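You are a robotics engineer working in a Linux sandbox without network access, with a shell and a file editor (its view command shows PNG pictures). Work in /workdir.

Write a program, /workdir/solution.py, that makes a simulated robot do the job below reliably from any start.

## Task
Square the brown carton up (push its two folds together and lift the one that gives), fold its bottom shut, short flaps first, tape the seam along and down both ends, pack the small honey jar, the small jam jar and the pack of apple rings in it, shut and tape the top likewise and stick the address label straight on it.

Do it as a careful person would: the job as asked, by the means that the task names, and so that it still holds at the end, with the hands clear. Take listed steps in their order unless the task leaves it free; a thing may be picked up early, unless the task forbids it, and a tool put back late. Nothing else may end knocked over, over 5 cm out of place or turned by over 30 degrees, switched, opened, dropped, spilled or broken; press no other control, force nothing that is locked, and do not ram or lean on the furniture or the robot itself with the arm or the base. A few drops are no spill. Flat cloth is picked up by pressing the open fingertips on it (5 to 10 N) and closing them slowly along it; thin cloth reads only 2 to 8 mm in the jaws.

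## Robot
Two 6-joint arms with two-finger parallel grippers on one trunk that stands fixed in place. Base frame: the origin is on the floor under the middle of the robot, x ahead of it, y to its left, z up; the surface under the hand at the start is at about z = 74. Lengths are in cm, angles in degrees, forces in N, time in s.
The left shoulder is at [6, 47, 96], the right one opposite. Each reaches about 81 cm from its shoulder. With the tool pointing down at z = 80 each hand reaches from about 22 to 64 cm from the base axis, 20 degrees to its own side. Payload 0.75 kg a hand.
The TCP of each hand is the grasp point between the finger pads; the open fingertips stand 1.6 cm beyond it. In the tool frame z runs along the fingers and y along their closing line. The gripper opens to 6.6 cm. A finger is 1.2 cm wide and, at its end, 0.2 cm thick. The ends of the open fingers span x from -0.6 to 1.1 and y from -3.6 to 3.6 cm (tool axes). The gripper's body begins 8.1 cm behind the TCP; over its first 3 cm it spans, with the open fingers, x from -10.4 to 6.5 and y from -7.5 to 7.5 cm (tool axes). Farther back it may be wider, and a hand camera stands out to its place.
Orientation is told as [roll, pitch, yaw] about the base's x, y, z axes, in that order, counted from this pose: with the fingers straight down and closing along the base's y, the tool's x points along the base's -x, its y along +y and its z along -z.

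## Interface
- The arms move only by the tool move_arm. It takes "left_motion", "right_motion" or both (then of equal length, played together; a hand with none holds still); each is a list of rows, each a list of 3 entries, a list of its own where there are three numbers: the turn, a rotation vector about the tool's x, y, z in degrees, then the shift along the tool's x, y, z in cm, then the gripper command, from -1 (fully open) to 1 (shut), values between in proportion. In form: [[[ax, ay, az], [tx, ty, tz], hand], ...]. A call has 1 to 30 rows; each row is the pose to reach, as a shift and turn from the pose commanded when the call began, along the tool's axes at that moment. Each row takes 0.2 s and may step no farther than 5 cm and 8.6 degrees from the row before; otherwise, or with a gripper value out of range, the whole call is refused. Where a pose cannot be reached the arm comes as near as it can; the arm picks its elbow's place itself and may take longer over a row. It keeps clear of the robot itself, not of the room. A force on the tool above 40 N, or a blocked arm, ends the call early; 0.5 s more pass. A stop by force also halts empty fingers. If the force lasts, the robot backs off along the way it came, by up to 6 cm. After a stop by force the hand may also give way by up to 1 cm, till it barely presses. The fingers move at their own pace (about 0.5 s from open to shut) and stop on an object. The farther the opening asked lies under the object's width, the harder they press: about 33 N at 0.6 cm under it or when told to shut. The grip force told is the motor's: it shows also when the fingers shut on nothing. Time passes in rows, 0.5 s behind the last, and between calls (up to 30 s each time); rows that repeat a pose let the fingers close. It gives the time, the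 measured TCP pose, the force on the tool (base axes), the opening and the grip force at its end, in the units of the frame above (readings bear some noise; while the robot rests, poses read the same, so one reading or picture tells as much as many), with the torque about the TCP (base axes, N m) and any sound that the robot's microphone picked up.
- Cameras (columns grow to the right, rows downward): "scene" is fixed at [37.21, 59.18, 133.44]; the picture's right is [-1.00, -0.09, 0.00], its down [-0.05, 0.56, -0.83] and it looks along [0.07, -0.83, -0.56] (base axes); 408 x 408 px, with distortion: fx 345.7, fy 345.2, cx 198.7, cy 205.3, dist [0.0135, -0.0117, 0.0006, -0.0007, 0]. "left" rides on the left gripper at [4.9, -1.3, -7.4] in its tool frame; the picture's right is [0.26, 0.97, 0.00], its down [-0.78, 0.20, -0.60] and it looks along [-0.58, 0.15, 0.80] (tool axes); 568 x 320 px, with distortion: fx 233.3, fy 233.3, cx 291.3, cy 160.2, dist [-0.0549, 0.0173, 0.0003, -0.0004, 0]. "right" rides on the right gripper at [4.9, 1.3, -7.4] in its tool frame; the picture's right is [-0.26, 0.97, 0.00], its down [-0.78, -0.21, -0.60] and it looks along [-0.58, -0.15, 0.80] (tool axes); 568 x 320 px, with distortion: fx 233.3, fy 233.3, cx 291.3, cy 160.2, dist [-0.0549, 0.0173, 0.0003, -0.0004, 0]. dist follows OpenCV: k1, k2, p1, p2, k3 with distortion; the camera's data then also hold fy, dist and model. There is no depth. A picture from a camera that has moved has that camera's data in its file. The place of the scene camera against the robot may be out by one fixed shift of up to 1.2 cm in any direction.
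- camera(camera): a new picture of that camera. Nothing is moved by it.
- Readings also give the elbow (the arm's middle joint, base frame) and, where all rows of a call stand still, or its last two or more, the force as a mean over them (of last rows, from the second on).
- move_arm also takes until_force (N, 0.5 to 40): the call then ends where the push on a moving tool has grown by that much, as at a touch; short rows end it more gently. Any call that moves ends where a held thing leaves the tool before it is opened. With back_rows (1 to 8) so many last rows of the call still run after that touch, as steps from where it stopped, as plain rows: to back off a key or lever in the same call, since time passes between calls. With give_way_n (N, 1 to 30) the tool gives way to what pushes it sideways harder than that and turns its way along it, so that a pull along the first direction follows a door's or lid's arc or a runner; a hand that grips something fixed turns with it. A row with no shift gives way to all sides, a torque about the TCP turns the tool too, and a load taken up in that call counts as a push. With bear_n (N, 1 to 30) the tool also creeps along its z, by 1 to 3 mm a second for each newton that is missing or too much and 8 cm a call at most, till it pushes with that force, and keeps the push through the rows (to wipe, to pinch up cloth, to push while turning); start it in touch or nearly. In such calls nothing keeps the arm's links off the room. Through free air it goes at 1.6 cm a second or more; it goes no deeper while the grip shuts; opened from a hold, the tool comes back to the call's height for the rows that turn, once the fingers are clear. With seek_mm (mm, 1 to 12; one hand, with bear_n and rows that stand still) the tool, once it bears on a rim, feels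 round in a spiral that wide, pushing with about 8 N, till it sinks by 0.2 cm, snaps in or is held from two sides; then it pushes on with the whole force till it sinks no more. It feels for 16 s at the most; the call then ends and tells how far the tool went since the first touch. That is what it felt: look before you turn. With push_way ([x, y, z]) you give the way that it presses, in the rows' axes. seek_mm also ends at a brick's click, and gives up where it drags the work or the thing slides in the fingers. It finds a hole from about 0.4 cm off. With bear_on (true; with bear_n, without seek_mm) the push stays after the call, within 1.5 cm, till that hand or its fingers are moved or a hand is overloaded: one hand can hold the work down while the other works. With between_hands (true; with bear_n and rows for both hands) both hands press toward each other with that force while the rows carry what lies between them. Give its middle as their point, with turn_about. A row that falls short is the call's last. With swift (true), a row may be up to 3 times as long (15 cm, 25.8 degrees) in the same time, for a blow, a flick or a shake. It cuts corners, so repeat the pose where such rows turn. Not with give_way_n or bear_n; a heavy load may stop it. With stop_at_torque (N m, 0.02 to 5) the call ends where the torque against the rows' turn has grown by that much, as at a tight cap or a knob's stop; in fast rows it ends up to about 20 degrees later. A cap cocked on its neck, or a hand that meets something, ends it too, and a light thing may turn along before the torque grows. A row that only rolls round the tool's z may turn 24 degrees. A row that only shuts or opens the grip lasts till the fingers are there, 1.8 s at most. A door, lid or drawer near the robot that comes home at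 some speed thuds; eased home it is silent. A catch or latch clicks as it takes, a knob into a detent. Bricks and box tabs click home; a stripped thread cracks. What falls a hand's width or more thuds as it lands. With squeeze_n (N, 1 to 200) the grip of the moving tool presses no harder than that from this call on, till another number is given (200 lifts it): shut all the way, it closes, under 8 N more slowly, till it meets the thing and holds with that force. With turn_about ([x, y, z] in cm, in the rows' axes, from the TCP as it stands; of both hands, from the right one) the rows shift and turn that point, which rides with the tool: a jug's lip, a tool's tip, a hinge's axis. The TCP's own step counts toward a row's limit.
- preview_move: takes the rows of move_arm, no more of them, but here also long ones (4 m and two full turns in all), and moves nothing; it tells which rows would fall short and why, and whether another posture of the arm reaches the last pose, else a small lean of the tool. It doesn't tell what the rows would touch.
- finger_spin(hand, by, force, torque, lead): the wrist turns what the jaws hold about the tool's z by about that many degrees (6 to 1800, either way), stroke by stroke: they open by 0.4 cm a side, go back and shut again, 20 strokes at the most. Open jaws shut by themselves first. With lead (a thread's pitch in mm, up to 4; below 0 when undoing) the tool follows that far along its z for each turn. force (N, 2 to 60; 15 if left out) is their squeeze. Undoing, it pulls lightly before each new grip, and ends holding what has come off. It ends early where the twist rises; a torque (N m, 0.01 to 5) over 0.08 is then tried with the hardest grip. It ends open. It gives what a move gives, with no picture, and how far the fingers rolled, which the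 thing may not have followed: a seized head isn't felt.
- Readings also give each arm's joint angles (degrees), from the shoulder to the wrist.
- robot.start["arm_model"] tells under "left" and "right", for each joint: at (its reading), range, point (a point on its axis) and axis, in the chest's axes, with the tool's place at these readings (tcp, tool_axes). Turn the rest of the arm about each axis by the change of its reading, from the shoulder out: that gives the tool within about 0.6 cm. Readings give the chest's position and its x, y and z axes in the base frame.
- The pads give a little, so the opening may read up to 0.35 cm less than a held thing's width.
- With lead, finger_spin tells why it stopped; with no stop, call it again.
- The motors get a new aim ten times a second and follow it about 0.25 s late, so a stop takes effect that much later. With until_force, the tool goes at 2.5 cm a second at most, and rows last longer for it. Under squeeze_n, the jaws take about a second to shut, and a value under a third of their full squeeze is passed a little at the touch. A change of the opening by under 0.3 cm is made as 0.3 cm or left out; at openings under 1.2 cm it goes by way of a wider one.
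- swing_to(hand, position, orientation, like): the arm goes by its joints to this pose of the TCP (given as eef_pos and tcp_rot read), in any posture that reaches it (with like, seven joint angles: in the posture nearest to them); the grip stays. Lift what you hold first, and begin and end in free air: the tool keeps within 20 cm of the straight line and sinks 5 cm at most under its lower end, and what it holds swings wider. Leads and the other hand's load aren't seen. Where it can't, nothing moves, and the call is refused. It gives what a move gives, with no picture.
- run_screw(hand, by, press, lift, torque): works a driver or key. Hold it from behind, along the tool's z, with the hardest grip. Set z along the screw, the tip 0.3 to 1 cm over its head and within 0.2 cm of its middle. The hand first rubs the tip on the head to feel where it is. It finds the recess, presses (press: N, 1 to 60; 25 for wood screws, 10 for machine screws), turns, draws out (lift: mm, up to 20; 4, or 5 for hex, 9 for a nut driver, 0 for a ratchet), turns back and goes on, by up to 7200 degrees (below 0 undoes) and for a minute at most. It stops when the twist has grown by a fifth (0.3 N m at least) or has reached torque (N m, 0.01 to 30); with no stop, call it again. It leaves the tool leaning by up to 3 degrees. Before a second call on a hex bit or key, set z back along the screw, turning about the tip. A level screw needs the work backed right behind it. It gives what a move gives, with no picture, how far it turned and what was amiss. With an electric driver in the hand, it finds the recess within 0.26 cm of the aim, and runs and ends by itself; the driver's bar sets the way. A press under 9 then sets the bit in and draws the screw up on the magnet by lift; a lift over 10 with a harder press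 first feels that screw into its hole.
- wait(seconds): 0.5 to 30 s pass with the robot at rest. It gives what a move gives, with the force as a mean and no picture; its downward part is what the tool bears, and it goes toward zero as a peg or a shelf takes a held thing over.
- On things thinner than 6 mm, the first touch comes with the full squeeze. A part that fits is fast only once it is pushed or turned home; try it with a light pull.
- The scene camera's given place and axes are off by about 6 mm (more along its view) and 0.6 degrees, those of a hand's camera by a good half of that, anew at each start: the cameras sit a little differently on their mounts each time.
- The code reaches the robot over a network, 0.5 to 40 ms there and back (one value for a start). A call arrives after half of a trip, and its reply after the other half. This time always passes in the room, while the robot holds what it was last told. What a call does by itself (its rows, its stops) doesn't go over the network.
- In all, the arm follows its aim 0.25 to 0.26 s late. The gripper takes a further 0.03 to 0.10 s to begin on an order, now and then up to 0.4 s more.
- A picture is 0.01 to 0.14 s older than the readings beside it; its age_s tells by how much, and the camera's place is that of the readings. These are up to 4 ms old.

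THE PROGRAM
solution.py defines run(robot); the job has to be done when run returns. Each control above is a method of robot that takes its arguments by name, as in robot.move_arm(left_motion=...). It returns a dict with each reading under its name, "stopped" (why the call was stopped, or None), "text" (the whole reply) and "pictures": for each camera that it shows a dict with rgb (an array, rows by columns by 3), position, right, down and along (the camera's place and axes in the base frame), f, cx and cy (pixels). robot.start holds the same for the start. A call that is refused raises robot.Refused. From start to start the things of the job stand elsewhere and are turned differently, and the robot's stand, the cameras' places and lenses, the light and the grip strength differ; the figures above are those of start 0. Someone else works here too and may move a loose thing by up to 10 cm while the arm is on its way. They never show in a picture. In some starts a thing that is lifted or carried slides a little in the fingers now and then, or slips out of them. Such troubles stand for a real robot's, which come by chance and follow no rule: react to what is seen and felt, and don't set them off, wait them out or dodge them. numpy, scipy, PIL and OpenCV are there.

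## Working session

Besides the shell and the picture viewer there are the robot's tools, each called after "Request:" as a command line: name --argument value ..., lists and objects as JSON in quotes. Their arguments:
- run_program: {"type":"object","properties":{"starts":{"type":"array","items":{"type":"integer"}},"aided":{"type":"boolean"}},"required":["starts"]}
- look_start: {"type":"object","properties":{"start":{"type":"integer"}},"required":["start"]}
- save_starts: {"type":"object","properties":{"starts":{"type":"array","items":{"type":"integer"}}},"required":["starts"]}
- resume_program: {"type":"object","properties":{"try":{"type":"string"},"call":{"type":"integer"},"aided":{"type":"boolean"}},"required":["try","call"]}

Start 0 reads:
clock: 0.0
left_eef_pos: [26.55, 11.8, 108.56]
left_tcp_rot: [0.6, 0.3, 0.0]
left_force: [0.8, -0.4, -0.1]
left_wrist_torque: [0.02, 0.02, -0.01]
left_finger_gap: 6.6
left_finger_force: 0.0
left_joint angles: [59.8, 10.4, 0.0, 71.7, 0.0, 98.6, 59.7]
left_elbow: [11.7, 37.18, 124.39]
right_eef_pos: [31.92, -15.31, 105.67]
right_tcp_rot: [-0.5, 0.4, 0.1]
right_force: [0.1, 0.1, -1.1]
right_wrist_torque: [-0.01, -0.01, -0.01]
right_finger_gap: 6.6
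right_finger_force: 0.1
right_joint angles: [50.7, 10.3, 0.0, 77.5, 0.0, 92.9, 50.6]
right_elbow: [13.1, -38.31, 124.49]
chest position: [0.02, -0.01, 95.99]
chest axes: [[1.0, 0.0, 0.0], [0.0, 1.0, 0.0], [0.0, 0.0, 1.0]]
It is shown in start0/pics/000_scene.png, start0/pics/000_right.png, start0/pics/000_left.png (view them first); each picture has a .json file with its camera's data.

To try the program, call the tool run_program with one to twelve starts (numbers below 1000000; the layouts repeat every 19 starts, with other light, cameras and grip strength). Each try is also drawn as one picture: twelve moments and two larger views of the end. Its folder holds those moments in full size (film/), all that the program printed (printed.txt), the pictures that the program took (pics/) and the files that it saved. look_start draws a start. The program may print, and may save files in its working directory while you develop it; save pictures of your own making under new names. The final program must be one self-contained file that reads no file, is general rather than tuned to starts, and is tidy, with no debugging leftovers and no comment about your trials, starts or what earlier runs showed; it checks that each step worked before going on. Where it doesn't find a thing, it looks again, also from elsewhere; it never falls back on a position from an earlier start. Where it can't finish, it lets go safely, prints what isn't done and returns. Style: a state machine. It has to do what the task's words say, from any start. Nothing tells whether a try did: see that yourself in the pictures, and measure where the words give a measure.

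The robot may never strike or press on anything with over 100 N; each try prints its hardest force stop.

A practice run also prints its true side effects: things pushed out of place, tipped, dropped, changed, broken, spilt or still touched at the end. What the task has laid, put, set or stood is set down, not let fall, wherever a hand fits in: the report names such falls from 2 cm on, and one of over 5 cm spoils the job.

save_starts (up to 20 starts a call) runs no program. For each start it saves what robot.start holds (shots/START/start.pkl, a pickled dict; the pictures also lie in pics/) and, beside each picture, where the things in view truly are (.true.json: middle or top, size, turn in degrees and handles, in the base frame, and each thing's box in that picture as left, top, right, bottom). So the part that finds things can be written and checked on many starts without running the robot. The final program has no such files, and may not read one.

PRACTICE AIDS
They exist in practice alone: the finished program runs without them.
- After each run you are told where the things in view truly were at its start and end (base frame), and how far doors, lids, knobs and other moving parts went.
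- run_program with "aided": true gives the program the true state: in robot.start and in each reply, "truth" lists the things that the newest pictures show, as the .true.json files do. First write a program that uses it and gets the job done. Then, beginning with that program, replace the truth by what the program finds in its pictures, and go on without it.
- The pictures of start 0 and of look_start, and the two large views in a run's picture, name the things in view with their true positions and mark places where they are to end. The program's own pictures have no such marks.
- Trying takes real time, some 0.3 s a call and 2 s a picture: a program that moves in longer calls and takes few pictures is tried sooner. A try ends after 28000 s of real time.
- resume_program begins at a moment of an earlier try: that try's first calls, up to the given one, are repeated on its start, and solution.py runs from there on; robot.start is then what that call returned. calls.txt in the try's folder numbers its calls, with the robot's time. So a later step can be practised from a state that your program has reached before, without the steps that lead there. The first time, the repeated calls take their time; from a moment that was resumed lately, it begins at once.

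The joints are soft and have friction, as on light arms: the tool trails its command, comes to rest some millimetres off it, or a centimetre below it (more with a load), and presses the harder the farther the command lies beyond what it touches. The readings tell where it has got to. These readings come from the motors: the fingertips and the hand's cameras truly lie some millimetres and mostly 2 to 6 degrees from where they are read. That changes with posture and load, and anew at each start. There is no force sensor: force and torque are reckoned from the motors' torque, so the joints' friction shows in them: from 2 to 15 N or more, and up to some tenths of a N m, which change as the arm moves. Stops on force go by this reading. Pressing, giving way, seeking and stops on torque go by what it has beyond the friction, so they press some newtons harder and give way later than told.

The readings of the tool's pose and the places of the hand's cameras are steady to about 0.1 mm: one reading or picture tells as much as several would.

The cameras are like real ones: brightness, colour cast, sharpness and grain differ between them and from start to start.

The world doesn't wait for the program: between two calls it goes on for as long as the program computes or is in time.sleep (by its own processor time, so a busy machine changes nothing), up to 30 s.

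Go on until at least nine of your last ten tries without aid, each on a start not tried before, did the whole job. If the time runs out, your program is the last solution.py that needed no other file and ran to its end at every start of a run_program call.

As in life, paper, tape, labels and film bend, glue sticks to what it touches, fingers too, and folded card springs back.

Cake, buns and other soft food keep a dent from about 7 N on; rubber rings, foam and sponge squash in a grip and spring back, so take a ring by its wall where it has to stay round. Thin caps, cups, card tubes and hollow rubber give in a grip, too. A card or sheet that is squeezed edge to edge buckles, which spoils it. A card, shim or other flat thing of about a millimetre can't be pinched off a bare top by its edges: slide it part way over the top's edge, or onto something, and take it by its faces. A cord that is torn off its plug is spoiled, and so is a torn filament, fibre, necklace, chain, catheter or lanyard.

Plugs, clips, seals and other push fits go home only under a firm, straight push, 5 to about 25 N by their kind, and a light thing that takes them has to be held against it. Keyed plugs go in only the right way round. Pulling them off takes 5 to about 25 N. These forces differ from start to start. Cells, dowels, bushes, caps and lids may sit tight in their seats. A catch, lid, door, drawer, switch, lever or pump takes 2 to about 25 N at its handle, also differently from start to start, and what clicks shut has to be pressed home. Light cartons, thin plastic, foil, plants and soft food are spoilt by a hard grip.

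```bash
cd /workdir; ls -laR . | head -50; for f in start0/pics/*.json; do echo $f; cat $f; echo; done; nproc; free -g; python3 -V; pip list 2>/dev/null
```

```text
.:
total 16
drwxr-xr-x  4 agent agent 4096 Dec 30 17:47 .
drwxr-xr-x 22 root  root  4096 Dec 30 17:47 ..
drwxr-xr-x  2 agent agent 4096 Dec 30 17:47 pics
drwxr-xr-x  3 agent agent 4096 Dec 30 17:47 start0

./pics:
total 8
drwxr-xr-x 2 agent agent 4096 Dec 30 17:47 .
drwxr-xr-x 4 agent agent 4096 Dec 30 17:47 ..

./start0:
total 12
drwxr-xr-x 3 agent agent 4096 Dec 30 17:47 .
drwxr-xr-x 4 agent agent 4096 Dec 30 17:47 ..
drwxr-xr-x 2 agent agent 4096 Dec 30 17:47 pics

./start0/pics:
total 860
drwxr-xr-x 2 agent agent   4096 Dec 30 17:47 .
drwxr-xr-x 3 agent agent   4096 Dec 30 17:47 ..
-rw-r--r-- 1 agent agent    274 Jan  1  1970 000_left.json
-rw-r--r-- 1 agent agent 289474 Jan  1  1970 000_left.png
-rw-r--r-- 1 agent agent    277 Jan  1  1970 000_right.json
-rw-r--r-- 1 agent agent 293705 Jan  1  1970 000_right.png
-rw-r--r-- 1 agent agent    276 Jan  1  1970 000_scene.json
-rw-r--r-- 1 agent agent 273070 Jan  1  1970 000_scene.png
start0/pics/000_left.json
{"position": [21.67, 10.45, 115.95], "right": [-0.2555, 0.9668, 0.0114], "down": [0.7792, 0.1989, 0.5944], "along": [0.5724, 0.1608, -0.804], "f": 233.3, "cx": 291.3, "cy": 160.2, "fy": 233.3, "dist": [-0.0549, 0.0173, 0.0003, -0.0004, 0], "model": "radial", "age_s": 0.047}
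start0/pics/000_right.json
{"position": [27.12, -13.94, 113.15], "right": [0.2543, 0.967, -0.0114], "down": [0.7803, -0.1982, 0.5932], "along": [0.5713, -0.1598, -0.8051], "f": 233.3, "cx": 291.3, "cy": 160.2, "fy": 233.3, "dist": [-0.0549, 0.0173, 0.0003, -0.0004, 0], "model": "radial", "age_s": 0.049}
start0/pics/000_scene.json
{"position": [37.21, 59.18, 133.44], "right": [-0.9962, -0.0874, 0.0], "down": [-0.0488, 0.5565, -0.8294], "along": [0.0725, -0.8262, -0.5587], "f": 345.7, "cx": 198.7, "cy": 205.3, "fy": 345.2, "dist": [0.0135, -0.0117, 0.0006, -0.0007, 0], "model": "radial", "age_s": 0.111}
2
               total        used        free      shared  buff/cache   available
Mem:               3           0           3           0           0           3
Swap:              0           0           0
Python 3.13.15
```

View /workdir/start0/pics/000_scene.png

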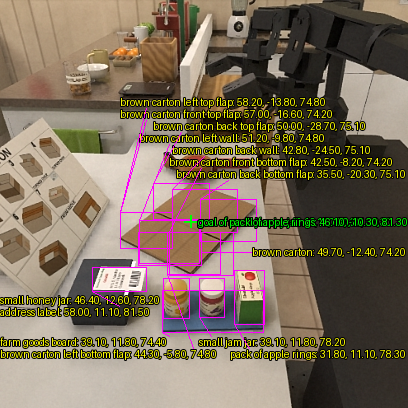

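View /workdir/start0/pics/000_right.png

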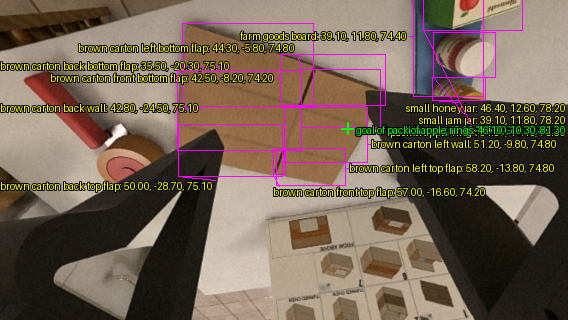

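View /workdir/start0/pics/000_left.png

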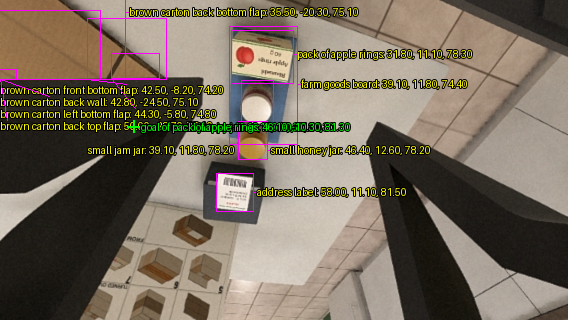

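Request:
save_starts --starts '[0,1,2,3,4,5,6,7,8,9,10,11,12,13,14,15,16,17,18]'

```text
shots/0: start.pkl, pics/000_scene.true.json, pics/000_right.true.json, pics/000_left.true.json
shots/1: start.pkl, pics/000_scene.true.json, pics/000_right.true.json, pics/000_left.true.json
shots/2: start.pkl, pics/000_scene.true.json, pics/000_right.true.json, pics/000_left.true.json
shots/3: start.pkl, pics/000_scene.true.json, pics/000_right.true.json, pics/000_left.true.json
shots/4: start.pkl, pics/000_scene.true.json, pics/000_right.true.json, pics/000_left.true.json
shots/5: start.pkl, pics/000_scene.true.json, pics/000_right.true.json, pics/000_left.true.json
shots/6: start.pkl, pics/000_scene.true.json, pics/000_right.true.json, pics/000_left.true.json
shots/7: start.pkl, pics/000_scene.true.json, pics/000_right.true.json, pics/000_left.true.json
shots/8: start.pkl, pics/000_scene.true.json, pics/000_right.true.json, pics/000_left.true.json
shots/9: start.pkl, pics/000_scene.true.json, pics/000_right.true.json, pics/000_left.true.json
shots/10: start.pkl, pics/000_scene.true.json, pics/000_right.true.json, pics/000_left.true.json
shots/11: start.pkl, pics/000_scene.true.json, pics/000_right.true.json, pics/000_left.true.json
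shots/12: start.pkl, pics/000_scene.true.json, pics/000_right.true.json, pics/000_left.true.json
shots/13: start.pkl, pics/000_scene.true.json, pics/000_right.true.json, pics/000_left.true.json
shots/14: start.pkl, pics/000_scene.true.json, pics/000_right.true.json, pics/000_left.true.json
shots/15: start.pkl, pics/000_scene.true.json, pics/000_right.true.json, pics/000_left.true.json
shots/16: start.pkl, pics/000_scene.true.json, pics/000_right.true.json, pics/000_left.true.json
shots/17: start.pkl, pics/000_scene.true.json, pics/000_right.true.json, pics/000_left.true.json
shots/18: start.pkl, pics/000_scene.true.json, pics/000_right.true.json, pics/000_left.true.json
```

```bash
cd /workdir; ls shots/0 shots/0/pics; cat shots/0/pics/000_scene.true.json; echo; cat shots/0/pics/000_right.true.json; python3 -c "
import pickle,numpy as np
d=pickle.load(open('shots/0/start.pkl','rb'))
for k,v in d.items():
    if k=='pictures':
        for c,p in v.items(): print(c,{a:(b.shape if hasattr(b,'shape') else b) for a,b in p.items()})
    else: print(k,':',v)
"; python3 -c "import cv2,scipy,numpy;print(cv2.__version__,scipy.__version__,numpy.__version__)"; python3 -c "import matplotlib"; python3 -c "import mujoco"; which gcc g++
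```

```text
shots/0:
pics
start.pkl

shots/0/pics:
000_left.json
000_left.png
000_left.true.json
000_right.json
000_right.png
000_right.true.json
000_scene.json
000_scene.png
000_scene.true.json
{"time_s": 0.0, "things": [{"name": "brown carton", "centre": [49.7, -12.4, 74.2], "size": [20.0, 9.6, 0.4], "yaw": -120.0, "tilt": 0, "foot_top_z": [74.0, 74.3], "box": [138, 232, 201, 265]}, {"name": "small honey jar", "centre": [46.4, 12.6, 78.2], "size": [5.0, 5.0, 6.8], "yaw": -84.0, "tilt": 0, "foot_top_z": [74.8, 81.6], "box": [163, 278, 189, 318]}, {"name": "brown carton inside", "top": [46.1, -10.3, 81.3], "size": [18.8, 12.8], "yaw": -120.0}, {"name": "small jam jar", "centre": [39.1, 11.8, 78.2], "size": [5.0, 5.0, 6.8], "yaw": -84.0, "tilt": 0, "foot_top_z": [74.8, 81.6], "box": [199, 278, 224, 317]}, {"name": "pack of apple rings", "centre": [31.8, 11.1, 78.3], "size": [8.0, 4.5, 7.0], "yaw": -84.0, "tilt": 0, "foot_top_z": [74.8, 81.8], "box": [234, 270, 264, 324]}, {"name": "address label", "centre": [58.0, 11.1, 81.5], "size": [6.4, 9.6, 0.0], "yaw": -87.0, "tilt": 0, "foot_top_z": [81.4, 81.6], "box": [92, 267, 146, 291]}, {"name": "brown carton back bottom flap", "centre": [35.5, -20.3, 75.1], "handles": [[31.5, -21.8, 75.1]], "moves": "turns", "axis": [-0.5, -0.87, 0.0], "pivot": [38.6, -22.1, 75.1], "now": 0.0, "shut_open": [90.0, 0.0], "box": [200, 199, 256, 241]}, {"name": "brown carton front bottom flap", "centre": [42.5, -8.2, 74.2], "handles": [[41.7, -4.0, 74.2]], "moves": "turns", "axis": [0.5, 0.87, 0.0], "pivot": [45.6, -10.0, 74.2], "now": 0.0, "shut_open": [90.0, 0.0], "box": [169, 232, 233, 275]}, {"name": "brown carton back wall", "centre": [42.8, -24.5, 75.1], "moves": "turns", "axis": [-0.87, 0.5, 0.0], "pivot": [37.8, -33.2, 74.9], "now": 178.0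, "shut_open": [90.0, 0.0], "box": [172, 189, 237, 232]}, {"name": "brown carton left bottom flap", "centre": [44.3, -5.8, 74.8], "handles": [[40.8, -6.4, 74.9]], "moves": "turns", "axis": [-0.5, -0.87, 0.03], "pivot": [47.4, -7.6, 74.8], "now": 0.0, "shut_open": [90.0, 0.0], "box": [167, 232, 220, 274]}, {"name": "farm goods board", "centre": [39.1, 11.8, 74.4], "size": [10.0, 20.0, 0.8], "yaw": -84.0, "tilt": 0, "foot_top_z": [74.0, 74.8], "box": [162, 290, 263, 332]}, {"name": "brown carton left wall", "centre": [51.2, -9.8, 74.8], "moves": "turns", "axis": [-0.87, 0.5, 0.0], "pivot": [47.8, -15.8, 74.9], "now": 2.0, "shut_open": [90.0, 0.0], "box": [139, 220, 199, 263]}, {"name": "brown carton back top flap", "centre": [50.0, -28.7, 75.1], "handles": [[52.4, -30.0, 75.1]], "moves": "turns", "axis": [0.5, 0.87, 0.0], "pivot": [46.9, -26.9, 75.1], "now": 0.0, "shut_open": [90.0, 0.0], "box": [153, 183, 209, 219]}, {"name": "brown carton front top flap", "centre": [57.0, -16.6, 74.2], "handles": [[59.4, -17.9, 74.2]], "moves": "turns", "axis": [-0.5, -0.87, 0.0], "pivot": [53.9, -14.8, 74.2], "now": 0.0, "shut_open": [90.0, 0.0], "box": [120, 212, 172, 248]}, {"name": "brown carton left top flap", "centre": [58.2, -13.8, 74.8], "handles": [[60.5, -15.1, 74.8]], "moves": "turns", "axis": [0.5, 0.87, -0.03], "pivot": [55.1, -12.0, 74.8], "now": 0.0, "shut_open": [90.0, 0.0], "box": [120, 212, 172, 248]}]}
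{"time_s": 0.0, "things": [{"name": "brown carton", "centre": [49.7, -12.4, 74.2], "size": [20.0, 9.6, 0.4], "yaw": -120.0, "tilt": 0, "foot_top_z": [74.0, 74.3]}, {"name": "small honey jar", "centre": [46.4, 12.6, 78.2], "size": [5.0, 5.0, 6.8], "yaw": -84.0, "tilt": 0, "foot_top_z": [74.8, 81.6], "box": [432, 77, 485, 100]}, {"name": "brown carton inside", "top": [46.1, -10.3, 81.3], "size": [18.8, 12.8], "yaw": -120.0}, {"name": "small jam jar", "centre": [39.1, 11.8, 78.2], "size": [5.0, 5.0, 6.8], "yaw": -84.0, "tilt": 0, "foot_top_z": [74.8, 81.6], "box": [433, 32, 495, 77]}, {"name": "pack of apple rings", "centre": [31.8, 11.1, 78.3], "size": [8.0, 4.5, 7.0], "yaw": -84.0, "tilt": 0, "foot_top_z": [74.8, 81.8], "box": [423, -5, 522, 30]}, {"name": "address label", "centre": [58.0, 11.1, 81.5], "size": [6.4, 9.6, 0.0], "yaw": -87.0, "tilt": 0, "foot_top_z": [81.4, 81.6]}, {"name": "brown carton back bottom flap", "centre": [35.5, -20.3, 75.1], "handles": [[31.5, -21.8, 75.1]], "moves": "turns", "axis": [-0.5, -0.87, 0.0], "pivot": [38.6, -22.1, 75.1], "now": 0.0, "shut_open": [90.0, 0.0], "box": [182, 23, 313, 106]}, {"name": "brown carton front bottom flap", "centre": [42.5, -8.2, 74.2], "handles": [[41.7, -4.0, 74.2]], "moves": "turns", "axis": [0.5, 0.87, 0.0], "pivot": [45.6, -10.0, 74.2], "now": 0.0, "shut_open": [90.0, 0.0], "box": [280, 54, 385, 105]}, {"name": "brown carton back wall", "centre": [42.8, -24.5, 75.1], "moves": "turns", "axis": [-0.87, 0.5, 0.0], "pivot": [37.8, -33.2, 74.9], "now": 178.0, "shut_open": [90.0, 0.0], "box": [177, 70, 301, 150]}, {"name": "brown carton left bottom flap", "centre": [44.3, -5.8, 74.8], "handles": [[40.8, -6.4, 74.9]], "moves": "turns", "axis": [-0.5, -0.87, 0.03], "pivot": [47.4, -7.6, 74.8], "now": 0.0, "shut_open":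 [90.0, 0.0], "box": [301, 69, 380, 127]}, {"name": "farm goods board", "centre": [39.1, 11.8, 74.4], "size": [10.0, 20.0, 0.8], "yaw": -84.0, "tilt": 0, "foot_top_z": [74.0, 74.8], "box": [413, -5, 483, 96]}, {"name": "brown carton left wall", "centre": [51.2, -9.8, 74.8], "moves": "turns", "axis": [-0.87, 0.5, 0.0], "pivot": [47.8, -15.8, 74.9], "now": 2.0, "shut_open": [90.0, 0.0], "box": [284, 107, 367, 162]}, {"name": "brown carton back top flap", "centre": [50.0, -28.7, 75.1], "handles": [[52.4, -30.0, 75.1]], "moves": "turns", "axis": [0.5, 0.87, 0.0], "pivot": [46.9, -26.9, 75.1], "now": 0.0, "shut_open": [90.0, 0.0], "box": [178, 124, 282, 176]}, {"name": "brown carton front top flap", "centre": [57.0, -16.6, 74.2], "handles": [[59.4, -17.9, 74.2]], "moves": "turns", "axis": [-0.5, -0.87, 0.0], "pivot": [53.9, -14.8, 74.2], "now": 0.0, "shut_open": [90.0, 0.0], "box": [273, 148, 285, 174]}, {"name": "brown carton left top flap", "centre": [58.2, -13.8, 74.8], "handles": [[60.5, -15.1, 74.8]], "moves": "turns", "axis": [0.5, 0.87, -0.03], "pivot": [55.1, -12.0, 74.8], "now": 0.0, "shut_open": [90.0, 0.0], "box": [276, 148, 345, 185]}]}stopped : None
text : clock: 0.0
left_eef_pos: [26.55, 11.8, 108.56]
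left_tcp_rot: [0.6, 0.3, 0.0]
left_force: [0.8, -0.4, -0.1]
left_wrist_torque: [0.02, 0.02, -0.01]
left_finger_gap: 6.6
left_finger_force: 0.0
left_joint angles: [59.8, 10.4, 0.0, 71.7, 0.0, 98.6, 59.7]
left_elbow: [11.7, 37.18, 124.39]
right_eef_pos: [31.92, -15.31, 105.67]
right_tcp_rot: [-0.5, 0.4, 0.1]
right_force: [0.1, 0.1, -1.1]
right_wrist_torque: [-0.01, -0.01, -0.01]
right_finger_gap: 6.6
right_finger_force: 0.1
right_joint angles: [50.7, 10.3, 0.0, 77.5, 0.0, 92.9, 50.6]
right_elbow: [13.1, -38.31, 124.49]
chest position: [0.02, -0.01, 95.99]
chest axes: [[1.0, 0.0, 0.0], [0.0, 1.0, 0.0], [0.0, 0.0, 1.0]]
clock : 0.0
left_eef_pos : [26.55, 11.8, 108.56]
left_tcp_rot : [0.6, 0.3, 0.0]
left_force : [0.8, -0.4, -0.1]
left_wrist_torque : [0.02, 0.02, -0.01]
left_finger_gap : 6.6
left_finger_force : 0.0
left_joint angles : [59.8, 10.4, 0.0, 71.7, 0.0, 98.6, 59.7]
left_elbow : [11.7, 37.18, 124.39]
right_eef_pos : [31.92, -15.31, 105.67]
right_tcp_rot : [-0.5, 0.4, 0.1]
right_force : [0.1, 0.1, -1.1]
right_wrist_torque : [-0.01, -0.01, -0.01]
right_finger_gap : 6.6
right_finger_force : 0.1
right_joint angles : [50.7, 10.3, 0.0, 77.5, 0.0, 92.9, 50.6]
right_elbow : [13.1, -38.31, 124.49]
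chest position : [0.02, -0.01, 95.99]
chest axes : [[1.0, 0.0, 0.0], [0.0, 1.0, 0.0], [0.0, 0.0, 1.0]]
scene {'position': (3,), 'right': (3,), 'down': (3,), 'along': (3,), 'f': 345.7, 'cx': 198.7, 'cy': 205.3, 'fy': 345.2, 'dist': (5,), 'model': 'radial', 'age_s': 0.111, 'rgb': (408, 408, 3)}
right {'position': (3,), 'right': (3,), 'down': (3,), 'along': (3,), 'f': 233.3, 'cx': 291.3, 'cy': 160.2, 'fy': 233.3, 'dist': (5,), 'model': 'radial', 'age_s': 0.049, 'rgb': (320, 568, 3)}
left {'position': (3,), 'right': (3,), 'down': (3,), 'along': (3,), 'f': 233.3, 'cx': 291.3, 'cy': 160.2, 'fy': 233.3, 'dist': (5,), 'model': 'radial', 'age_s': 0.047, 'rgb': (320, 568, 3)}
arm_model : {'left': {'at': [59.75, 10.44, 0.0, 71.68, -0.03, 98.57, 59.67], 'range': [[-175.0, 175.0], [-104.0, 70.0], [0.0, 0.0], [2.0, 178.0], [-175.0, 175.0], [-105.0, 126.0], [-175.0, 175.0]], 'point': [[6.0, 47.0, -4.81], [6.0, 47.0, 0.0], [6.0, 47.0, 0.0], [11.69, 37.24, 28.42], [21.67, 20.13, 31.16], [26.66, 11.57, 32.53], [26.6, 11.68, 22.06]], 'axis': [[0.0, 0.0, -1.0], [0.8639, 0.5037, 0.0], [0.0, 0.0, 0.0], [0.8639, 0.5037, 0.0], [-0.499, 0.8557, -0.137], [0.8638, 0.5038, 0.0004], [0.0057, -0.0107, 0.9999]], 'slides': [False, False, False, False, False, False, False], 'tcp': [26.55, 11.79, 12.56], 'tool_axes': [[-1.0, 0.0006, 0.005], [0.0006, 0.9999, 0.0107], [-0.0049, 0.0107, -0.9999]]}, 'right': {'at': [50.7, 10.27, 0.0, 77.46, -0.02, 92.94, 50.59], 'range': [[-175.0, 175.0], [-104.0, 70.0], [0.0, 0.0], [2.0, 178.0], [-175.0, 175.0], [-105.0, 126.0], [-175.0, 175.0]], 'point': [[6.0, -47.0, -4.8], [6.0, -47.0, 0.0], [6.0, -47.0, 0.0], [13.1, -38.33, 28.46], [25.76, -22.86, 29.25], [32.09, -15.13, 29.64], [32.01, -15.23, 19.17]], 'axis': [[0.0, 0.0, 1.0], [-0.7738, 0.6334, 0.0], [0.0, 0.0, 0.0],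 [-0.7738, 0.6334, 0.0], [0.6329, 0.7732, 0.0395], [-0.7738, 0.6334, -0.0004], [-0.0071, -0.0093, -0.9999]], 'slides': [False, False, False, False, False, False, False], 'tcp': [31.95, -15.32, 9.67], 'tool_axes': [[-1.0, -0.0011, 0.0063], [-0.0012, 1.0, -0.0093], [-0.0063, -0.0093, -0.9999]]}}
4.12.0 1.16.1 2.3.5Traceback (most recent call last):
  File "<string>", line 1, in <module>
    import matplotlib
ModuleNotFoundError: No module named 'matplotlib'
which: no gcc in (/usr/local/sbin:/usr/local/bin:/usr/sbin:/usr/bin:/sbin:/bin)
which: no g++ in (/usr/local/sbin:/usr/local/bin:/usr/sbin:/usr/bin:/sbin:/bin)
```

```bash
cd /workdir; mkdir -p dev view; cat > dev/montage.py <<'E'
import sys,cv2,numpy as np
def montage(files,out,cols=3,scale=1.0,labels=None,crop=None):
    ims=[]
    for i,f in enumerate(files):
        im=cv2.imread(f) if isinstance(f,str) else f
        if crop: im=im[crop[1]:crop[3],crop[0]:crop[2]]
        im=cv2.resize(im,None,fx=scale,fy=scale,interpolation=cv2.INTER_CUBIC if scale>1 else cv2.INTER_AREA)
        t=labels[i] if labels else (f.split('/')[-1] if isinstance(f,str) else str(i))
        cv2.putText(im,str(t),(4,14),cv2.FONT_HERSHEY_SIMPLEX,0.45,(0,255,255),1,cv2.LINE_AA)
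        ims.append(im)
    h=max(i.shape[0] for i in ims);w=max(i.shape[1] for i in ims)
    rows=(len(ims)+cols-1)//cols
    M=np.zeros((rows*h,cols*w,3),np.uint8)
    for i,im in enumerate(ims):
        r,c=divmod(i,cols);M[r*h:r*h+im.shape[0],c*w:c*w+im.shape[1]]=im
    cv2.imwrite(out,M)
if __name__=='__main__':
    montage(sys.argv[4:],sys.argv[1],int(sys.argv[2]),float(sys.argv[3]))
E
python3 - <<'E'
import sys;sys.path.insert(0,'dev')
from montage import *
montage([f'shots/{i}/pics/000_scene.png' for i in range(12)],'view/a.png',4,1.0,labels=list(range(12)))
montage([f'shots/{i}/pics/000_scene.png' for i in range(12,19)],'view/b.png',4,1.0,labels=list(range(12,19)))
import json
for i in range(19):
    seen={}
    for c in ['scene','right','left']:
        for t in json.load(open(f'shots/{i}/pics/000_{c}.true.json'))['things']: seen[t['name']]=t
    print(i,[ (n,t.get('centre',t.get('top')),t['size'],t['yaw']) for n,t in seen.items() if 'size' in t and 'board' not in n])
E
```

```text
0 [('brown carton', [49.7, -12.4, 74.2], [20.0, 9.6, 0.4], -120.0), ('small honey jar', [46.4, 12.6, 78.2], [5.0, 5.0, 6.8], -84.0), ('brown carton inside', [46.1, -10.3, 81.3], [18.8, 12.8], -120.0), ('small jam jar', [39.1, 11.8, 78.2], [5.0, 5.0, 6.8], -84.0), ('pack of apple rings', [31.8, 11.1, 78.3], [8.0, 4.5, 7.0], -84.0), ('address label', [58.0, 11.1, 81.5], [6.4, 9.6, 0.0], -87.0)]
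1 [('brown carton', [49.2, -13.9, 74.2], [20.0, 9.6, 0.4], -112.0), ('small honey jar', [34.6, 4.4, 78.2], [5.0, 5.0, 6.8], -168.0), ('brown carton inside', [45.3, -12.3, 81.3], [18.8, 12.8], -112.0), ('small jam jar', [33.1, 11.5, 78.2], [5.0, 5.0, 6.8], -168.0), ('pack of apple rings', [31.5, 18.7, 78.3], [8.0, 4.5, 7.0], -168.0), ('address label', [53.9, 9.0, 81.5], [6.4, 9.6, 0.0], -63.0), ('label feeder', [57.0, 10.6, 77.7], [12.0, 11.8, 7.5], -63.0)]
2 [('small honey jar', [46.8, 2.5, 78.2], [5.0, 5.0, 6.8], -99.0), ('brown carton inside', [46.1, -19.0, 81.3], [18.8, 12.8], -117.0), ('small jam jar', [39.6, 3.7, 78.2], [5.0, 5.0, 6.8], -99.0), ('pack of apple rings', [32.3, 4.8, 78.3], [8.0, 4.5, 7.0], -99.0), ('address label', [56.6, -0.7, 81.5], [6.4, 9.6, 0.0], -88.0)]
3 [('brown carton', [50.0, -8.1, 74.2], [20.0, 9.6, 0.4], -93.0), ('small honey jar', [30.9, 12.2, 78.2], [5.0, 5.0, 6.8], 116.0), ('brown carton inside', [45.8, -7.8, 81.3], [18.8, 12.8], -93.0), ('small jam jar', [37.4, 15.3, 78.2], [5.0, 5.0, 6.8], 116.0), ('pack of apple rings', [44.1, 18.5, 78.3], [8.0, 4.5, 7.0], 116.0), ('address label', [56.6, 13.9, 81.5], [6.4, 9.6, 0.0], -65.0)]
4 [('brown carton', [46.0, -5.7, 74.2], [20.0, 9.6, 0.4], -80.0), ('small honey jar', [41.3, 23.2, 78.2], [5.0, 5.0, 6.8], 1.0), ('brown carton inside', [41.8, -6.4, 81.3], [18.8, 12.8], -80.0), ('small jam jar', [41.4, 15.9, 78.2], [5.0, 5.0, 6.8], 1.0), ('pack of apple rings', [41.5, 8.5, 78.3], [8.0, 4.5, 7.0], 1.0), ('address label', [52.6, 16.1, 81.5], [6.4, 9.6, 0.0], -87.0), ('red tape gun', [42.4, -37.7, 76.9], [30.7, 12.5, 5.8], 19.0)]
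5 [('brown carton', [53.9, -19.5, 74.2], [20.0, 9.6, 0.4], -92.0), ('small honey jar', [51.8, 6.0, 78.2], [5.0, 5.0, 6.8], -119.0), ('brown carton inside', [49.7, -19.4, 81.3], [18.8, 12.8], -92.0), ('small jam jar', [45.4, 9.5, 78.2], [5.0, 5.0, 6.8], -119.0), ('pack of apple rings', [39.0, 13.1, 78.3], [8.0, 4.5, 7.0], -119.0), ('address label', [63.1, 9.8, 81.5], [6.4, 9.6, 0.0], -111.0), ('red tape gun', [50.6, -53.7, 76.9], [30.7, 12.5, 5.8], 2.0)]
6 [('brown carton', [45.3, -9.0, 74.2], [20.0, 9.6, 0.4], -98.0), ('small honey jar', [30.5, 24.0, 78.2], [5.0, 5.0, 6.8], 7.0), ('brown carton inside', [41.1, -8.5, 81.3], [18.8, 12.8], -98.0), ('small jam jar', [31.4, 16.7, 78.2], [5.0, 5.0, 6.8], 7.0), ('pack of apple rings', [32.3, 9.4, 78.3], [8.0, 4.5, 7.0], 7.0), ('address label', [57.7, 14.6, 81.5], [6.4, 9.6, 0.0], -74.0), ('red tape gun', [43.6, -43.8, 76.9], [30.7, 12.5, 5.8], 6.0)]
7 [('brown carton', [50.6, -15.6, 74.2], [20.0, 9.6, 0.4], -70.0), ('small honey jar', [45.4, 9.5, 78.2], [5.0, 5.0, 6.8], -89.0), ('brown carton inside', [46.7, -17.1, 81.3], [18.8, 12.8], -70.0), ('small jam jar', [38.1, 9.4, 78.2], [5.0, 5.0, 6.8], -89.0), ('pack of apple rings', [30.7, 9.3, 78.3], [8.0, 4.5, 7.0], -89.0), ('address label', [57.6, 8.6, 81.5], [6.4, 9.6, 0.0], -89.0), ('label feeder', [61.1, 8.6, 77.7], [12.0, 11.8, 7.5], -89.0)]
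8 [('brown carton', [49.6, -10.2, 74.2], [20.0, 9.6, 0.4], -86.0), ('small honey jar', [50.3, 12.1, 78.2], [5.0, 5.0, 6.8], -80.0), ('brown carton inside', [45.4, -10.5, 81.3], [18.8, 12.8], -86.0), ('small jam jar', [43.1, 10.9, 78.2], [5.0, 5.0, 6.8], -80.0), ('pack of apple rings', [35.8, 9.6, 78.3], [8.0, 4.5, 7.0], -80.0), ('address label', [62.7, 11.4, 81.5], [6.4, 9.6, 0.0], -83.0), ('red tape gun', [51.8, -45.4, 76.9], [30.7, 12.5, 5.8], 0.0)]
9 [('brown carton', [44.7, -21.6, 74.2], [20.0, 9.6, 0.4], -103.0), ('small honey jar', [46.3, 4.3, 78.2], [5.0, 5.0, 6.8], -87.0), ('brown carton inside', [40.6, -20.7, 81.3], [18.8, 12.8], -103.0), ('small jam jar', [39.0, 3.9, 78.2], [5.0, 5.0, 6.8], -87.0), ('pack of apple rings', [31.7, 3.6, 78.3], [8.0, 4.5, 7.0], -87.0), ('address label', [57.9, 2.1, 81.5], [6.4, 9.6, 0.0], -116.0), ('red tape gun', [45.7, -53.5, 76.9], [30.7, 12.5, 5.8], -5.0)]
10 [('small honey jar', [37.1, 23.2, 78.2], [5.0, 5.0, 6.8], -23.0), ('brown carton inside', [47.3, -4.1, 81.3], [18.8, 12.8], -94.0), ('small jam jar', [34.2, 16.5, 78.2], [5.0, 5.0, 6.8], -23.0), ('pack of apple rings', [31.3, 9.7, 78.3], [8.0, 4.5, 7.0], -23.0), ('address label', [53.9, 15.6, 81.5], [6.4, 9.6, 0.0], -79.0), ('label feeder', [57.3, 16.3, 77.7], [12.0, 11.8, 7.5], -79.0), ('red tape gun', [43.1, -37.4, 76.9], [30.7, 12.5, 5.8], 10.0)]
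11 [('small honey jar', [44.8, 21.6, 78.2], [5.0, 5.0, 6.8], -119.0), ('brown carton inside', [46.0, 0.0, 81.3], [18.8, 12.8], -99.0), ('small jam jar', [38.4, 25.1, 78.2], [5.0, 5.0, 6.8], -119.0), ('pack of apple rings', [31.9, 28.7, 78.3], [8.0, 4.5, 7.0], -119.0), ('address label', [57.1, 20.6, 81.5], [6.4, 9.6, 0.0], -75.0), ('label feeder', [60.5, 21.5, 77.7], [12.0, 11.8, 7.5], -75.0)]
12 [('small honey jar', [31.9, 17.5, 78.2], [5.0, 5.0, 6.8], 61.0), ('brown carton inside', [40.9, -13.9, 81.3], [18.8, 12.8], -116.0), ('small jam jar', [38.3, 14.0, 78.2], [5.0, 5.0, 6.8], 61.0), ('pack of apple rings', [44.8, 10.4, 78.3], [8.0, 4.5, 7.0], 61.0), ('address label', [56.6, 9.3, 81.5], [6.4, 9.6, 0.0], -87.0), ('label feeder', [60.1, 9.5, 77.7], [12.0, 11.8, 7.5], -87.0)]
13 [('brown carton', [44.7, -8.0, 74.2], [20.0, 9.6, 0.4], -107.0), ('small honey jar', [31.6, 25.7, 78.2], [5.0, 5.0, 6.8], 45.0), ('brown carton inside', [40.7, -6.8, 81.3], [18.8, 12.8], -107.0), ('small jam jar', [36.8, 20.5, 78.2], [5.0, 5.0, 6.8], 45.0), ('pack of apple rings', [42.0, 15.3, 78.3], [8.0, 4.5, 7.0], 45.0), ('address label', [57.9, 17.6, 81.5], [6.4, 9.6, 0.0], -91.0), ('label feeder', [61.4, 17.5, 77.7], [12.0, 11.8, 7.5], -91.0)]
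14 [('small honey jar', [43.7, 7.9, 78.2], [5.0, 5.0, 6.8], -118.0), ('brown carton inside', [47.7, -9.1, 81.3], [18.8, 12.8], -116.0), ('small jam jar', [37.3, 11.4, 78.2], [5.0, 5.0, 6.8], -118.0), ('pack of apple rings', [30.8, 14.9, 78.3], [8.0, 4.5, 7.0], -118.0), ('address label', [54.2, 8.3, 81.5], [6.4, 9.6, 0.0], -81.0), ('label feeder', [57.7, 8.9, 77.7], [12.0, 11.8, 7.5], -81.0)]
15 [('brown carton', [40.4, -7.7, 74.2], [20.0, 9.6, 0.4], -78.0), ('small honey jar', [31.3, 22.5, 78.2], [5.0, 5.0, 6.8], 41.0), ('brown carton inside', [36.3, -8.6, 81.3], [18.8, 12.8], -78.0), ('small jam jar', [36.1, 17.0, 78.2], [5.0, 5.0, 6.8], 41.0), ('pack of apple rings', [41.0, 11.4, 78.3], [8.0, 4.5, 7.0], 41.0), ('address label', [52.4, 13.3, 81.5], [6.4, 9.6, 0.0], -80.0)]
16 [('brown carton', [45.5, -17.1, 74.2], [20.0, 9.6, 0.4], -91.0), ('small honey jar', [36.3, 13.1, 78.2], [5.0, 5.0, 6.8], -11.0), ('brown carton inside', [41.3, -17.1, 81.3], [18.8, 12.8], -91.0), ('small jam jar', [34.9, 5.9, 78.2], [5.0, 5.0, 6.8], -11.0), ('pack of apple rings', [33.4, -1.3, 78.3], [8.0, 4.5, 7.0], -11.0), ('address label', [49.5, 7.3, 81.5], [6.4, 9.6, 0.0], -78.0), ('label feeder', [52.9, 8.0, 77.7], [12.0, 11.8, 7.5], -78.0)]
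17 [('brown carton', [49.9, -20.8, 74.2], [20.0, 9.6, 0.4], -85.0), ('small honey jar', [44.7, 1.9, 78.2], [5.0, 5.0, 6.8], -174.0), ('brown carton inside', [45.7, -21.2, 81.3], [18.8, 12.8], -85.0), ('small jam jar', [44.0, 9.2, 78.2], [5.0, 5.0, 6.8], -174.0), ('pack of apple rings', [43.3, 16.6, 78.3], [8.0, 4.5, 7.0], -174.0), ('address label', [60.8, 9.0, 81.5], [6.4, 9.6, 0.0], -95.0), ('label feeder', [64.3, 8.7, 77.7], [12.0, 11.8, 7.5], -95.0)]
18 [('brown carton', [45.4, -8.2, 74.2], [20.0, 9.6, 0.4], -89.0), ('small honey jar', [47.6, 20.8, 78.2], [5.0, 5.0, 6.8], -74.0), ('brown carton inside', [41.2, -8.2, 81.3], [18.8, 12.8], -89.0), ('small jam jar', [40.6, 18.8, 78.2], [5.0, 5.0, 6.8], -74.0), ('pack of apple rings', [33.5, 16.8, 78.3], [8.0, 4.5, 7.0], -74.0), ('address label', [57.8, 16.5, 81.5], [6.4, 9.6, 0.0], -90.0)]
```

View /workdir/view/a.png

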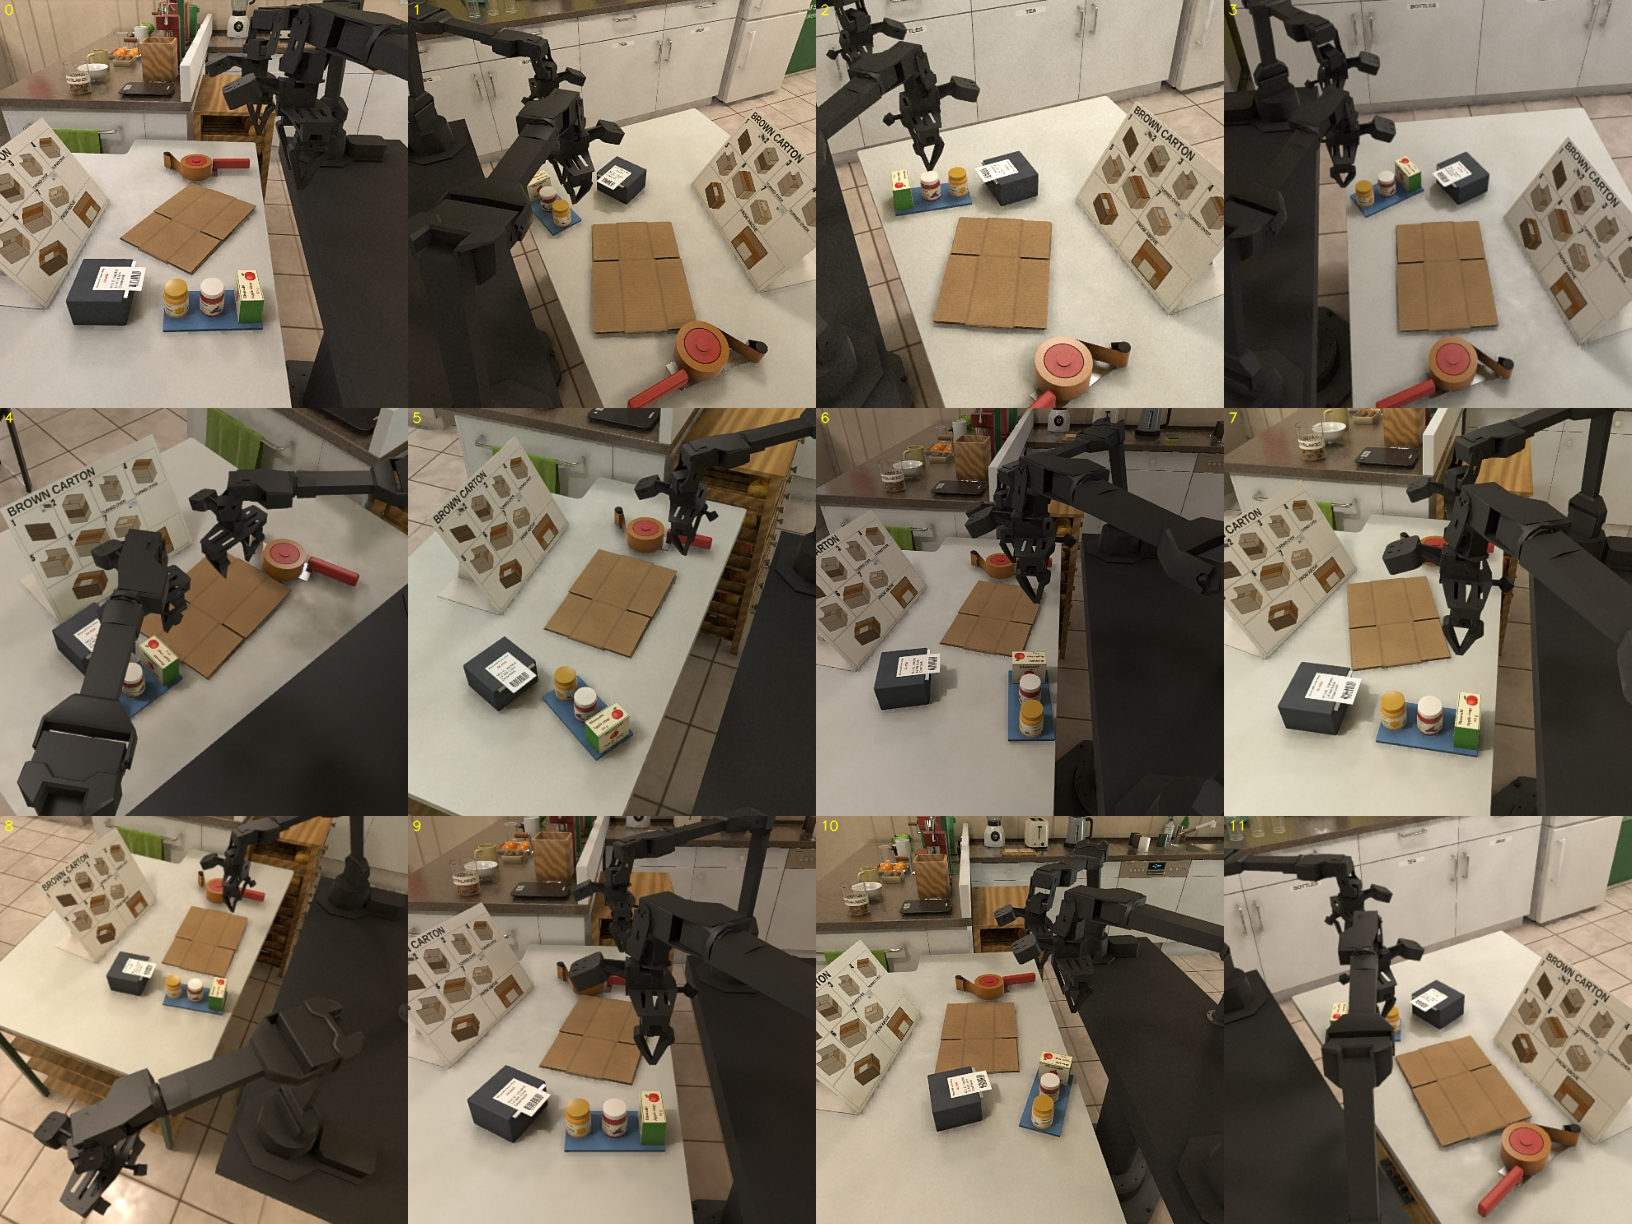

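View /workdir/view/b.png

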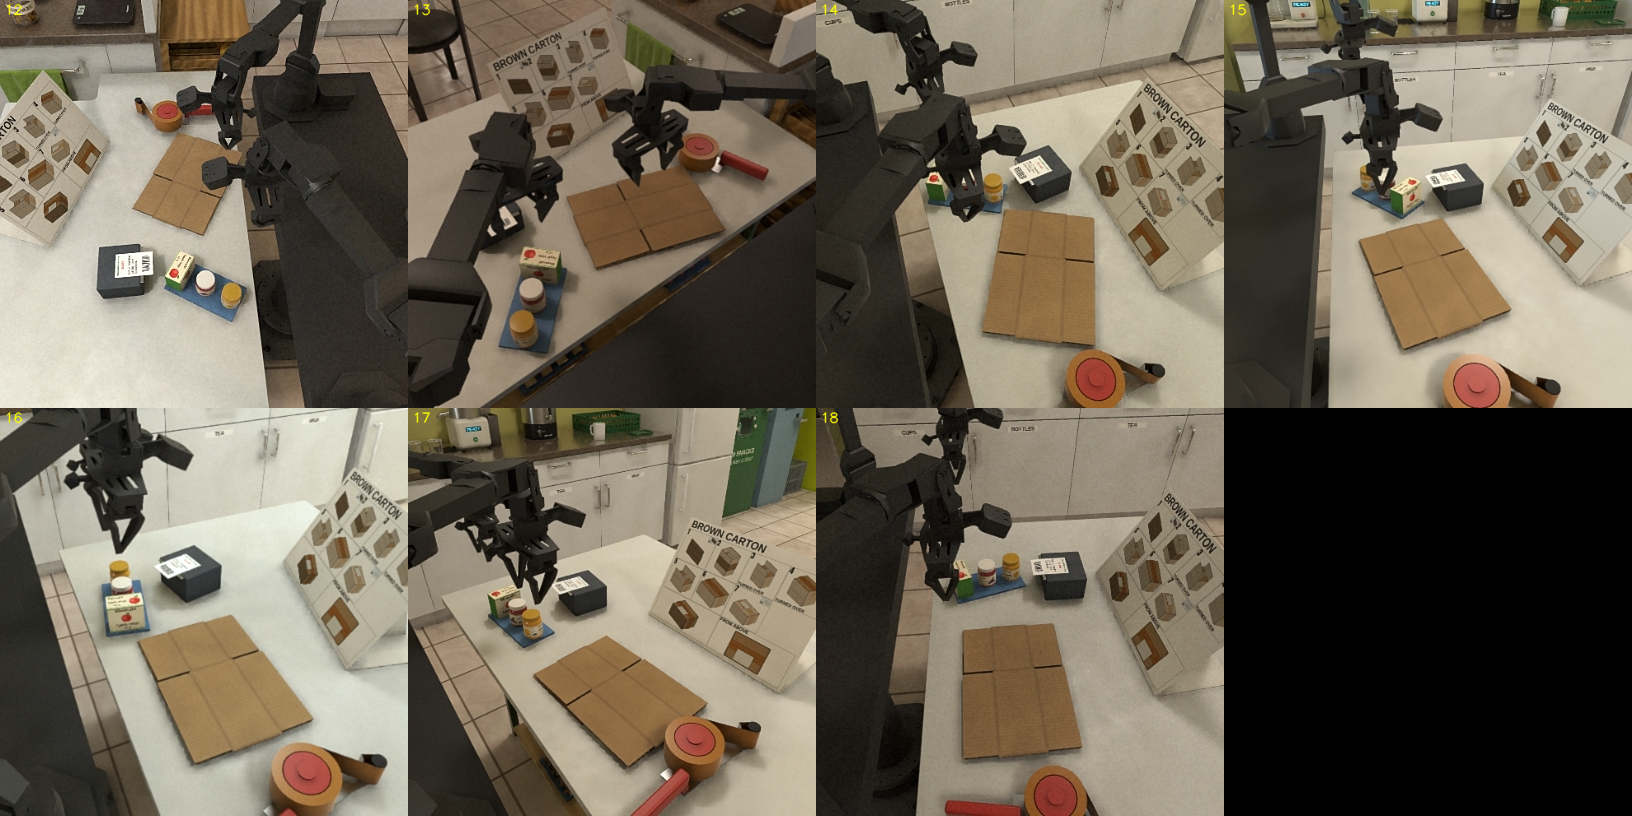

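```bash
cd /workdir; python3 - <<'E'
import json
allnames={}
for i in range(19):
    for c in ['scene','right','left']:
        for t in json.load(open(f'shots/{i}/pics/000_{c}.true.json'))['things']: allnames.setdefault(t['name'],(i,t))
for n,t in allnames.items(): print(t)
E
python3 - <<'E'
import cv2
im=cv2.imread('/workdir/shots/17/pics/000_scene.png')
a=cv2.resize(im[100:300,230:408],None,fx=4,fy=4,interpolation=cv2.INTER_CUBIC)
im=cv2.imread('/workdir/shots/1/pics/000_scene.png')
b=cv2.resize(im[300:408,200:378],None,fx=4,fy=4,interpolation=cv2.INTER_CUBIC)
import numpy as np
cv2.imwrite('/workdir/view/a.png',np.vstack([a,b]))
E
```

```text
(0, {'name': 'brown carton', 'centre': [49.7, -12.4, 74.2], 'size': [20.0, 9.6, 0.4], 'yaw': -120.0, 'tilt': 0, 'foot_top_z': [74.0, 74.3], 'box': [138, 232, 201, 265]})
(0, {'name': 'small honey jar', 'centre': [46.4, 12.6, 78.2], 'size': [5.0, 5.0, 6.8], 'yaw': -84.0, 'tilt': 0, 'foot_top_z': [74.8, 81.6], 'box': [163, 278, 189, 318]})
(0, {'name': 'brown carton inside', 'top': [46.1, -10.3, 81.3], 'size': [18.8, 12.8], 'yaw': -120.0})
(0, {'name': 'small jam jar', 'centre': [39.1, 11.8, 78.2], 'size': [5.0, 5.0, 6.8], 'yaw': -84.0, 'tilt': 0, 'foot_top_z': [74.8, 81.6], 'box': [199, 278, 224, 317]})
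(0, {'name': 'pack of apple rings', 'centre': [31.8, 11.1, 78.3], 'size': [8.0, 4.5, 7.0], 'yaw': -84.0, 'tilt': 0, 'foot_top_z': [74.8, 81.8], 'box': [234, 270, 264, 324]})
(0, {'name': 'address label', 'centre': [58.0, 11.1, 81.5], 'size': [6.4, 9.6, 0.0], 'yaw': -87.0, 'tilt': 0, 'foot_top_z': [81.4, 81.6], 'box': [92, 267, 146, 291]})
(0, {'name': 'brown carton back bottom flap', 'centre': [35.5, -20.3, 75.1], 'handles': [[31.5, -21.8, 75.1]], 'moves': 'turns', 'axis': [-0.5, -0.87, 0.0], 'pivot': [38.6, -22.1, 75.1], 'now': 0.0, 'shut_open': [90.0, 0.0], 'box': [200, 199, 256, 241]})
(0, {'name': 'brown carton front bottom flap', 'centre': [42.5, -8.2, 74.2], 'handles': [[41.7, -4.0, 74.2]], 'moves': 'turns', 'axis': [0.5, 0.87, 0.0], 'pivot': [45.6, -10.0, 74.2], 'now': 0.0, 'shut_open': [90.0, 0.0], 'box': [169, 232, 233, 275]})
(0, {'name': 'brown carton back wall', 'centre': [42.8, -24.5, 75.1], 'moves': 'turns', 'axis': [-0.87, 0.5, 0.0], 'pivot': [37.8, -33.2, 74.9], 'now': 178.0, 'shut_open': [90.0, 0.0], 'box': [172, 189, 237, 232]})
(0, {'name': 'brown carton left bottom flap', 'centre': [44.3, -5.8, 74.8], 'handles': [[40.8, -6.4, 74.9]], 'moves': 'turns', 'axis': [-0.5, -0.87, 0.03], 'pivot': [47.4, -7.6, 74.8], 'now': 0.0, 'shut_open': [90.0, 0.0], 'box': [167, 232, 220, 274]})
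(0, {'name': 'farm goods board', 'centre': [39.1, 11.8, 74.4], 'size': [10.0, 20.0, 0.8], 'yaw': -84.0, 'tilt': 0, 'foot_top_z': [74.0, 74.8], 'box': [162, 290, 263, 332]})
(0, {'name': 'brown carton left wall', 'centre': [51.2, -9.8, 74.8], 'moves': 'turns', 'axis': [-0.87, 0.5, 0.0], 'pivot': [47.8, -15.8, 74.9], 'now': 2.0, 'shut_open': [90.0, 0.0], 'box': [139, 220, 199, 263]})
(0, {'name': 'brown carton back top flap', 'centre': [50.0, -28.7, 75.1], 'handles': [[52.4, -30.0, 75.1]], 'moves': 'turns', 'axis': [0.5, 0.87, 0.0], 'pivot': [46.9, -26.9, 75.1], 'now': 0.0, 'shut_open': [90.0, 0.0], 'box': [153, 183, 209, 219]})
(0, {'name': 'brown carton front top flap', 'centre': [57.0, -16.6, 74.2], 'handles': [[59.4, -17.9, 74.2]], 'moves': 'turns', 'axis': [-0.5, -0.87, 0.0], 'pivot': [53.9, -14.8, 74.2], 'now': 0.0, 'shut_open': [90.0, 0.0], 'box': [120, 212, 172, 248]})
(0, {'name': 'brown carton left top flap', 'centre': [58.2, -13.8, 74.8], 'handles': [[60.5, -15.1, 74.8]], 'moves': 'turns', 'axis': [0.5, 0.87, -0.03], 'pivot': [55.1, -12.0, 74.8], 'now': 0.0, 'shut_open': [90.0, 0.0], 'box': [120, 212, 172, 248]})
(1, {'name': 'label feeder', 'centre': [57.0, 10.6, 77.7], 'size': [12.0, 11.8, 7.5], 'yaw': -63.0, 'tilt': 0, 'foot_top_z': [74.0, 81.5], 'box': [189, 156, 239, 204]})
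(1, {'name': 'brown carton right bottom flap', 'centre': [35.4, -26.6, 74.4], 'handles': [[33.7, -23.5, 74.3]], 'moves': 'turns', 'axis': [0.38, 0.93, -0.03], 'pivot': [38.7, -28.0, 74.4], 'now': -0.0, 'shut_open': [90.0, 0.0], 'box': [188, 331, 217, 334]})
(1, {'name': 'brown carton right wall', 'centre': [42.8, -29.6, 74.4], 'moves': 'turns', 'axis': [-0.93, 0.38, 0.0], 'pivot': [45.4, -23.1, 74.3], 'now': 2.0, 'shut_open': [90.0, 0.0], 'box': [218, 331, 258, 334]})
(2, {'name': 'brown carton right top flap', 'centre': [49.1, -39.7, 74.4], 'handles': [[51.5, -41.0, 74.4]], 'moves': 'turns', 'axis': [-0.46, -0.89, 0.03], 'pivot': [45.9, -38.1, 74.4], 'now': -0.0, 'shut_open': [90.0, 0.0], 'box': [197, 327, 229, 330]})
(4, {'name': 'red tape gun', 'centre': [42.4, -37.7, 76.9], 'size': [30.7, 12.5, 5.8], 'yaw': 19.0, 'tilt': 0, 'foot_top_z': [74.0, 79.8], 'handles': [[34.1, -42.4, 76.9]], 'box': [251, 113, 359, 178]})
```

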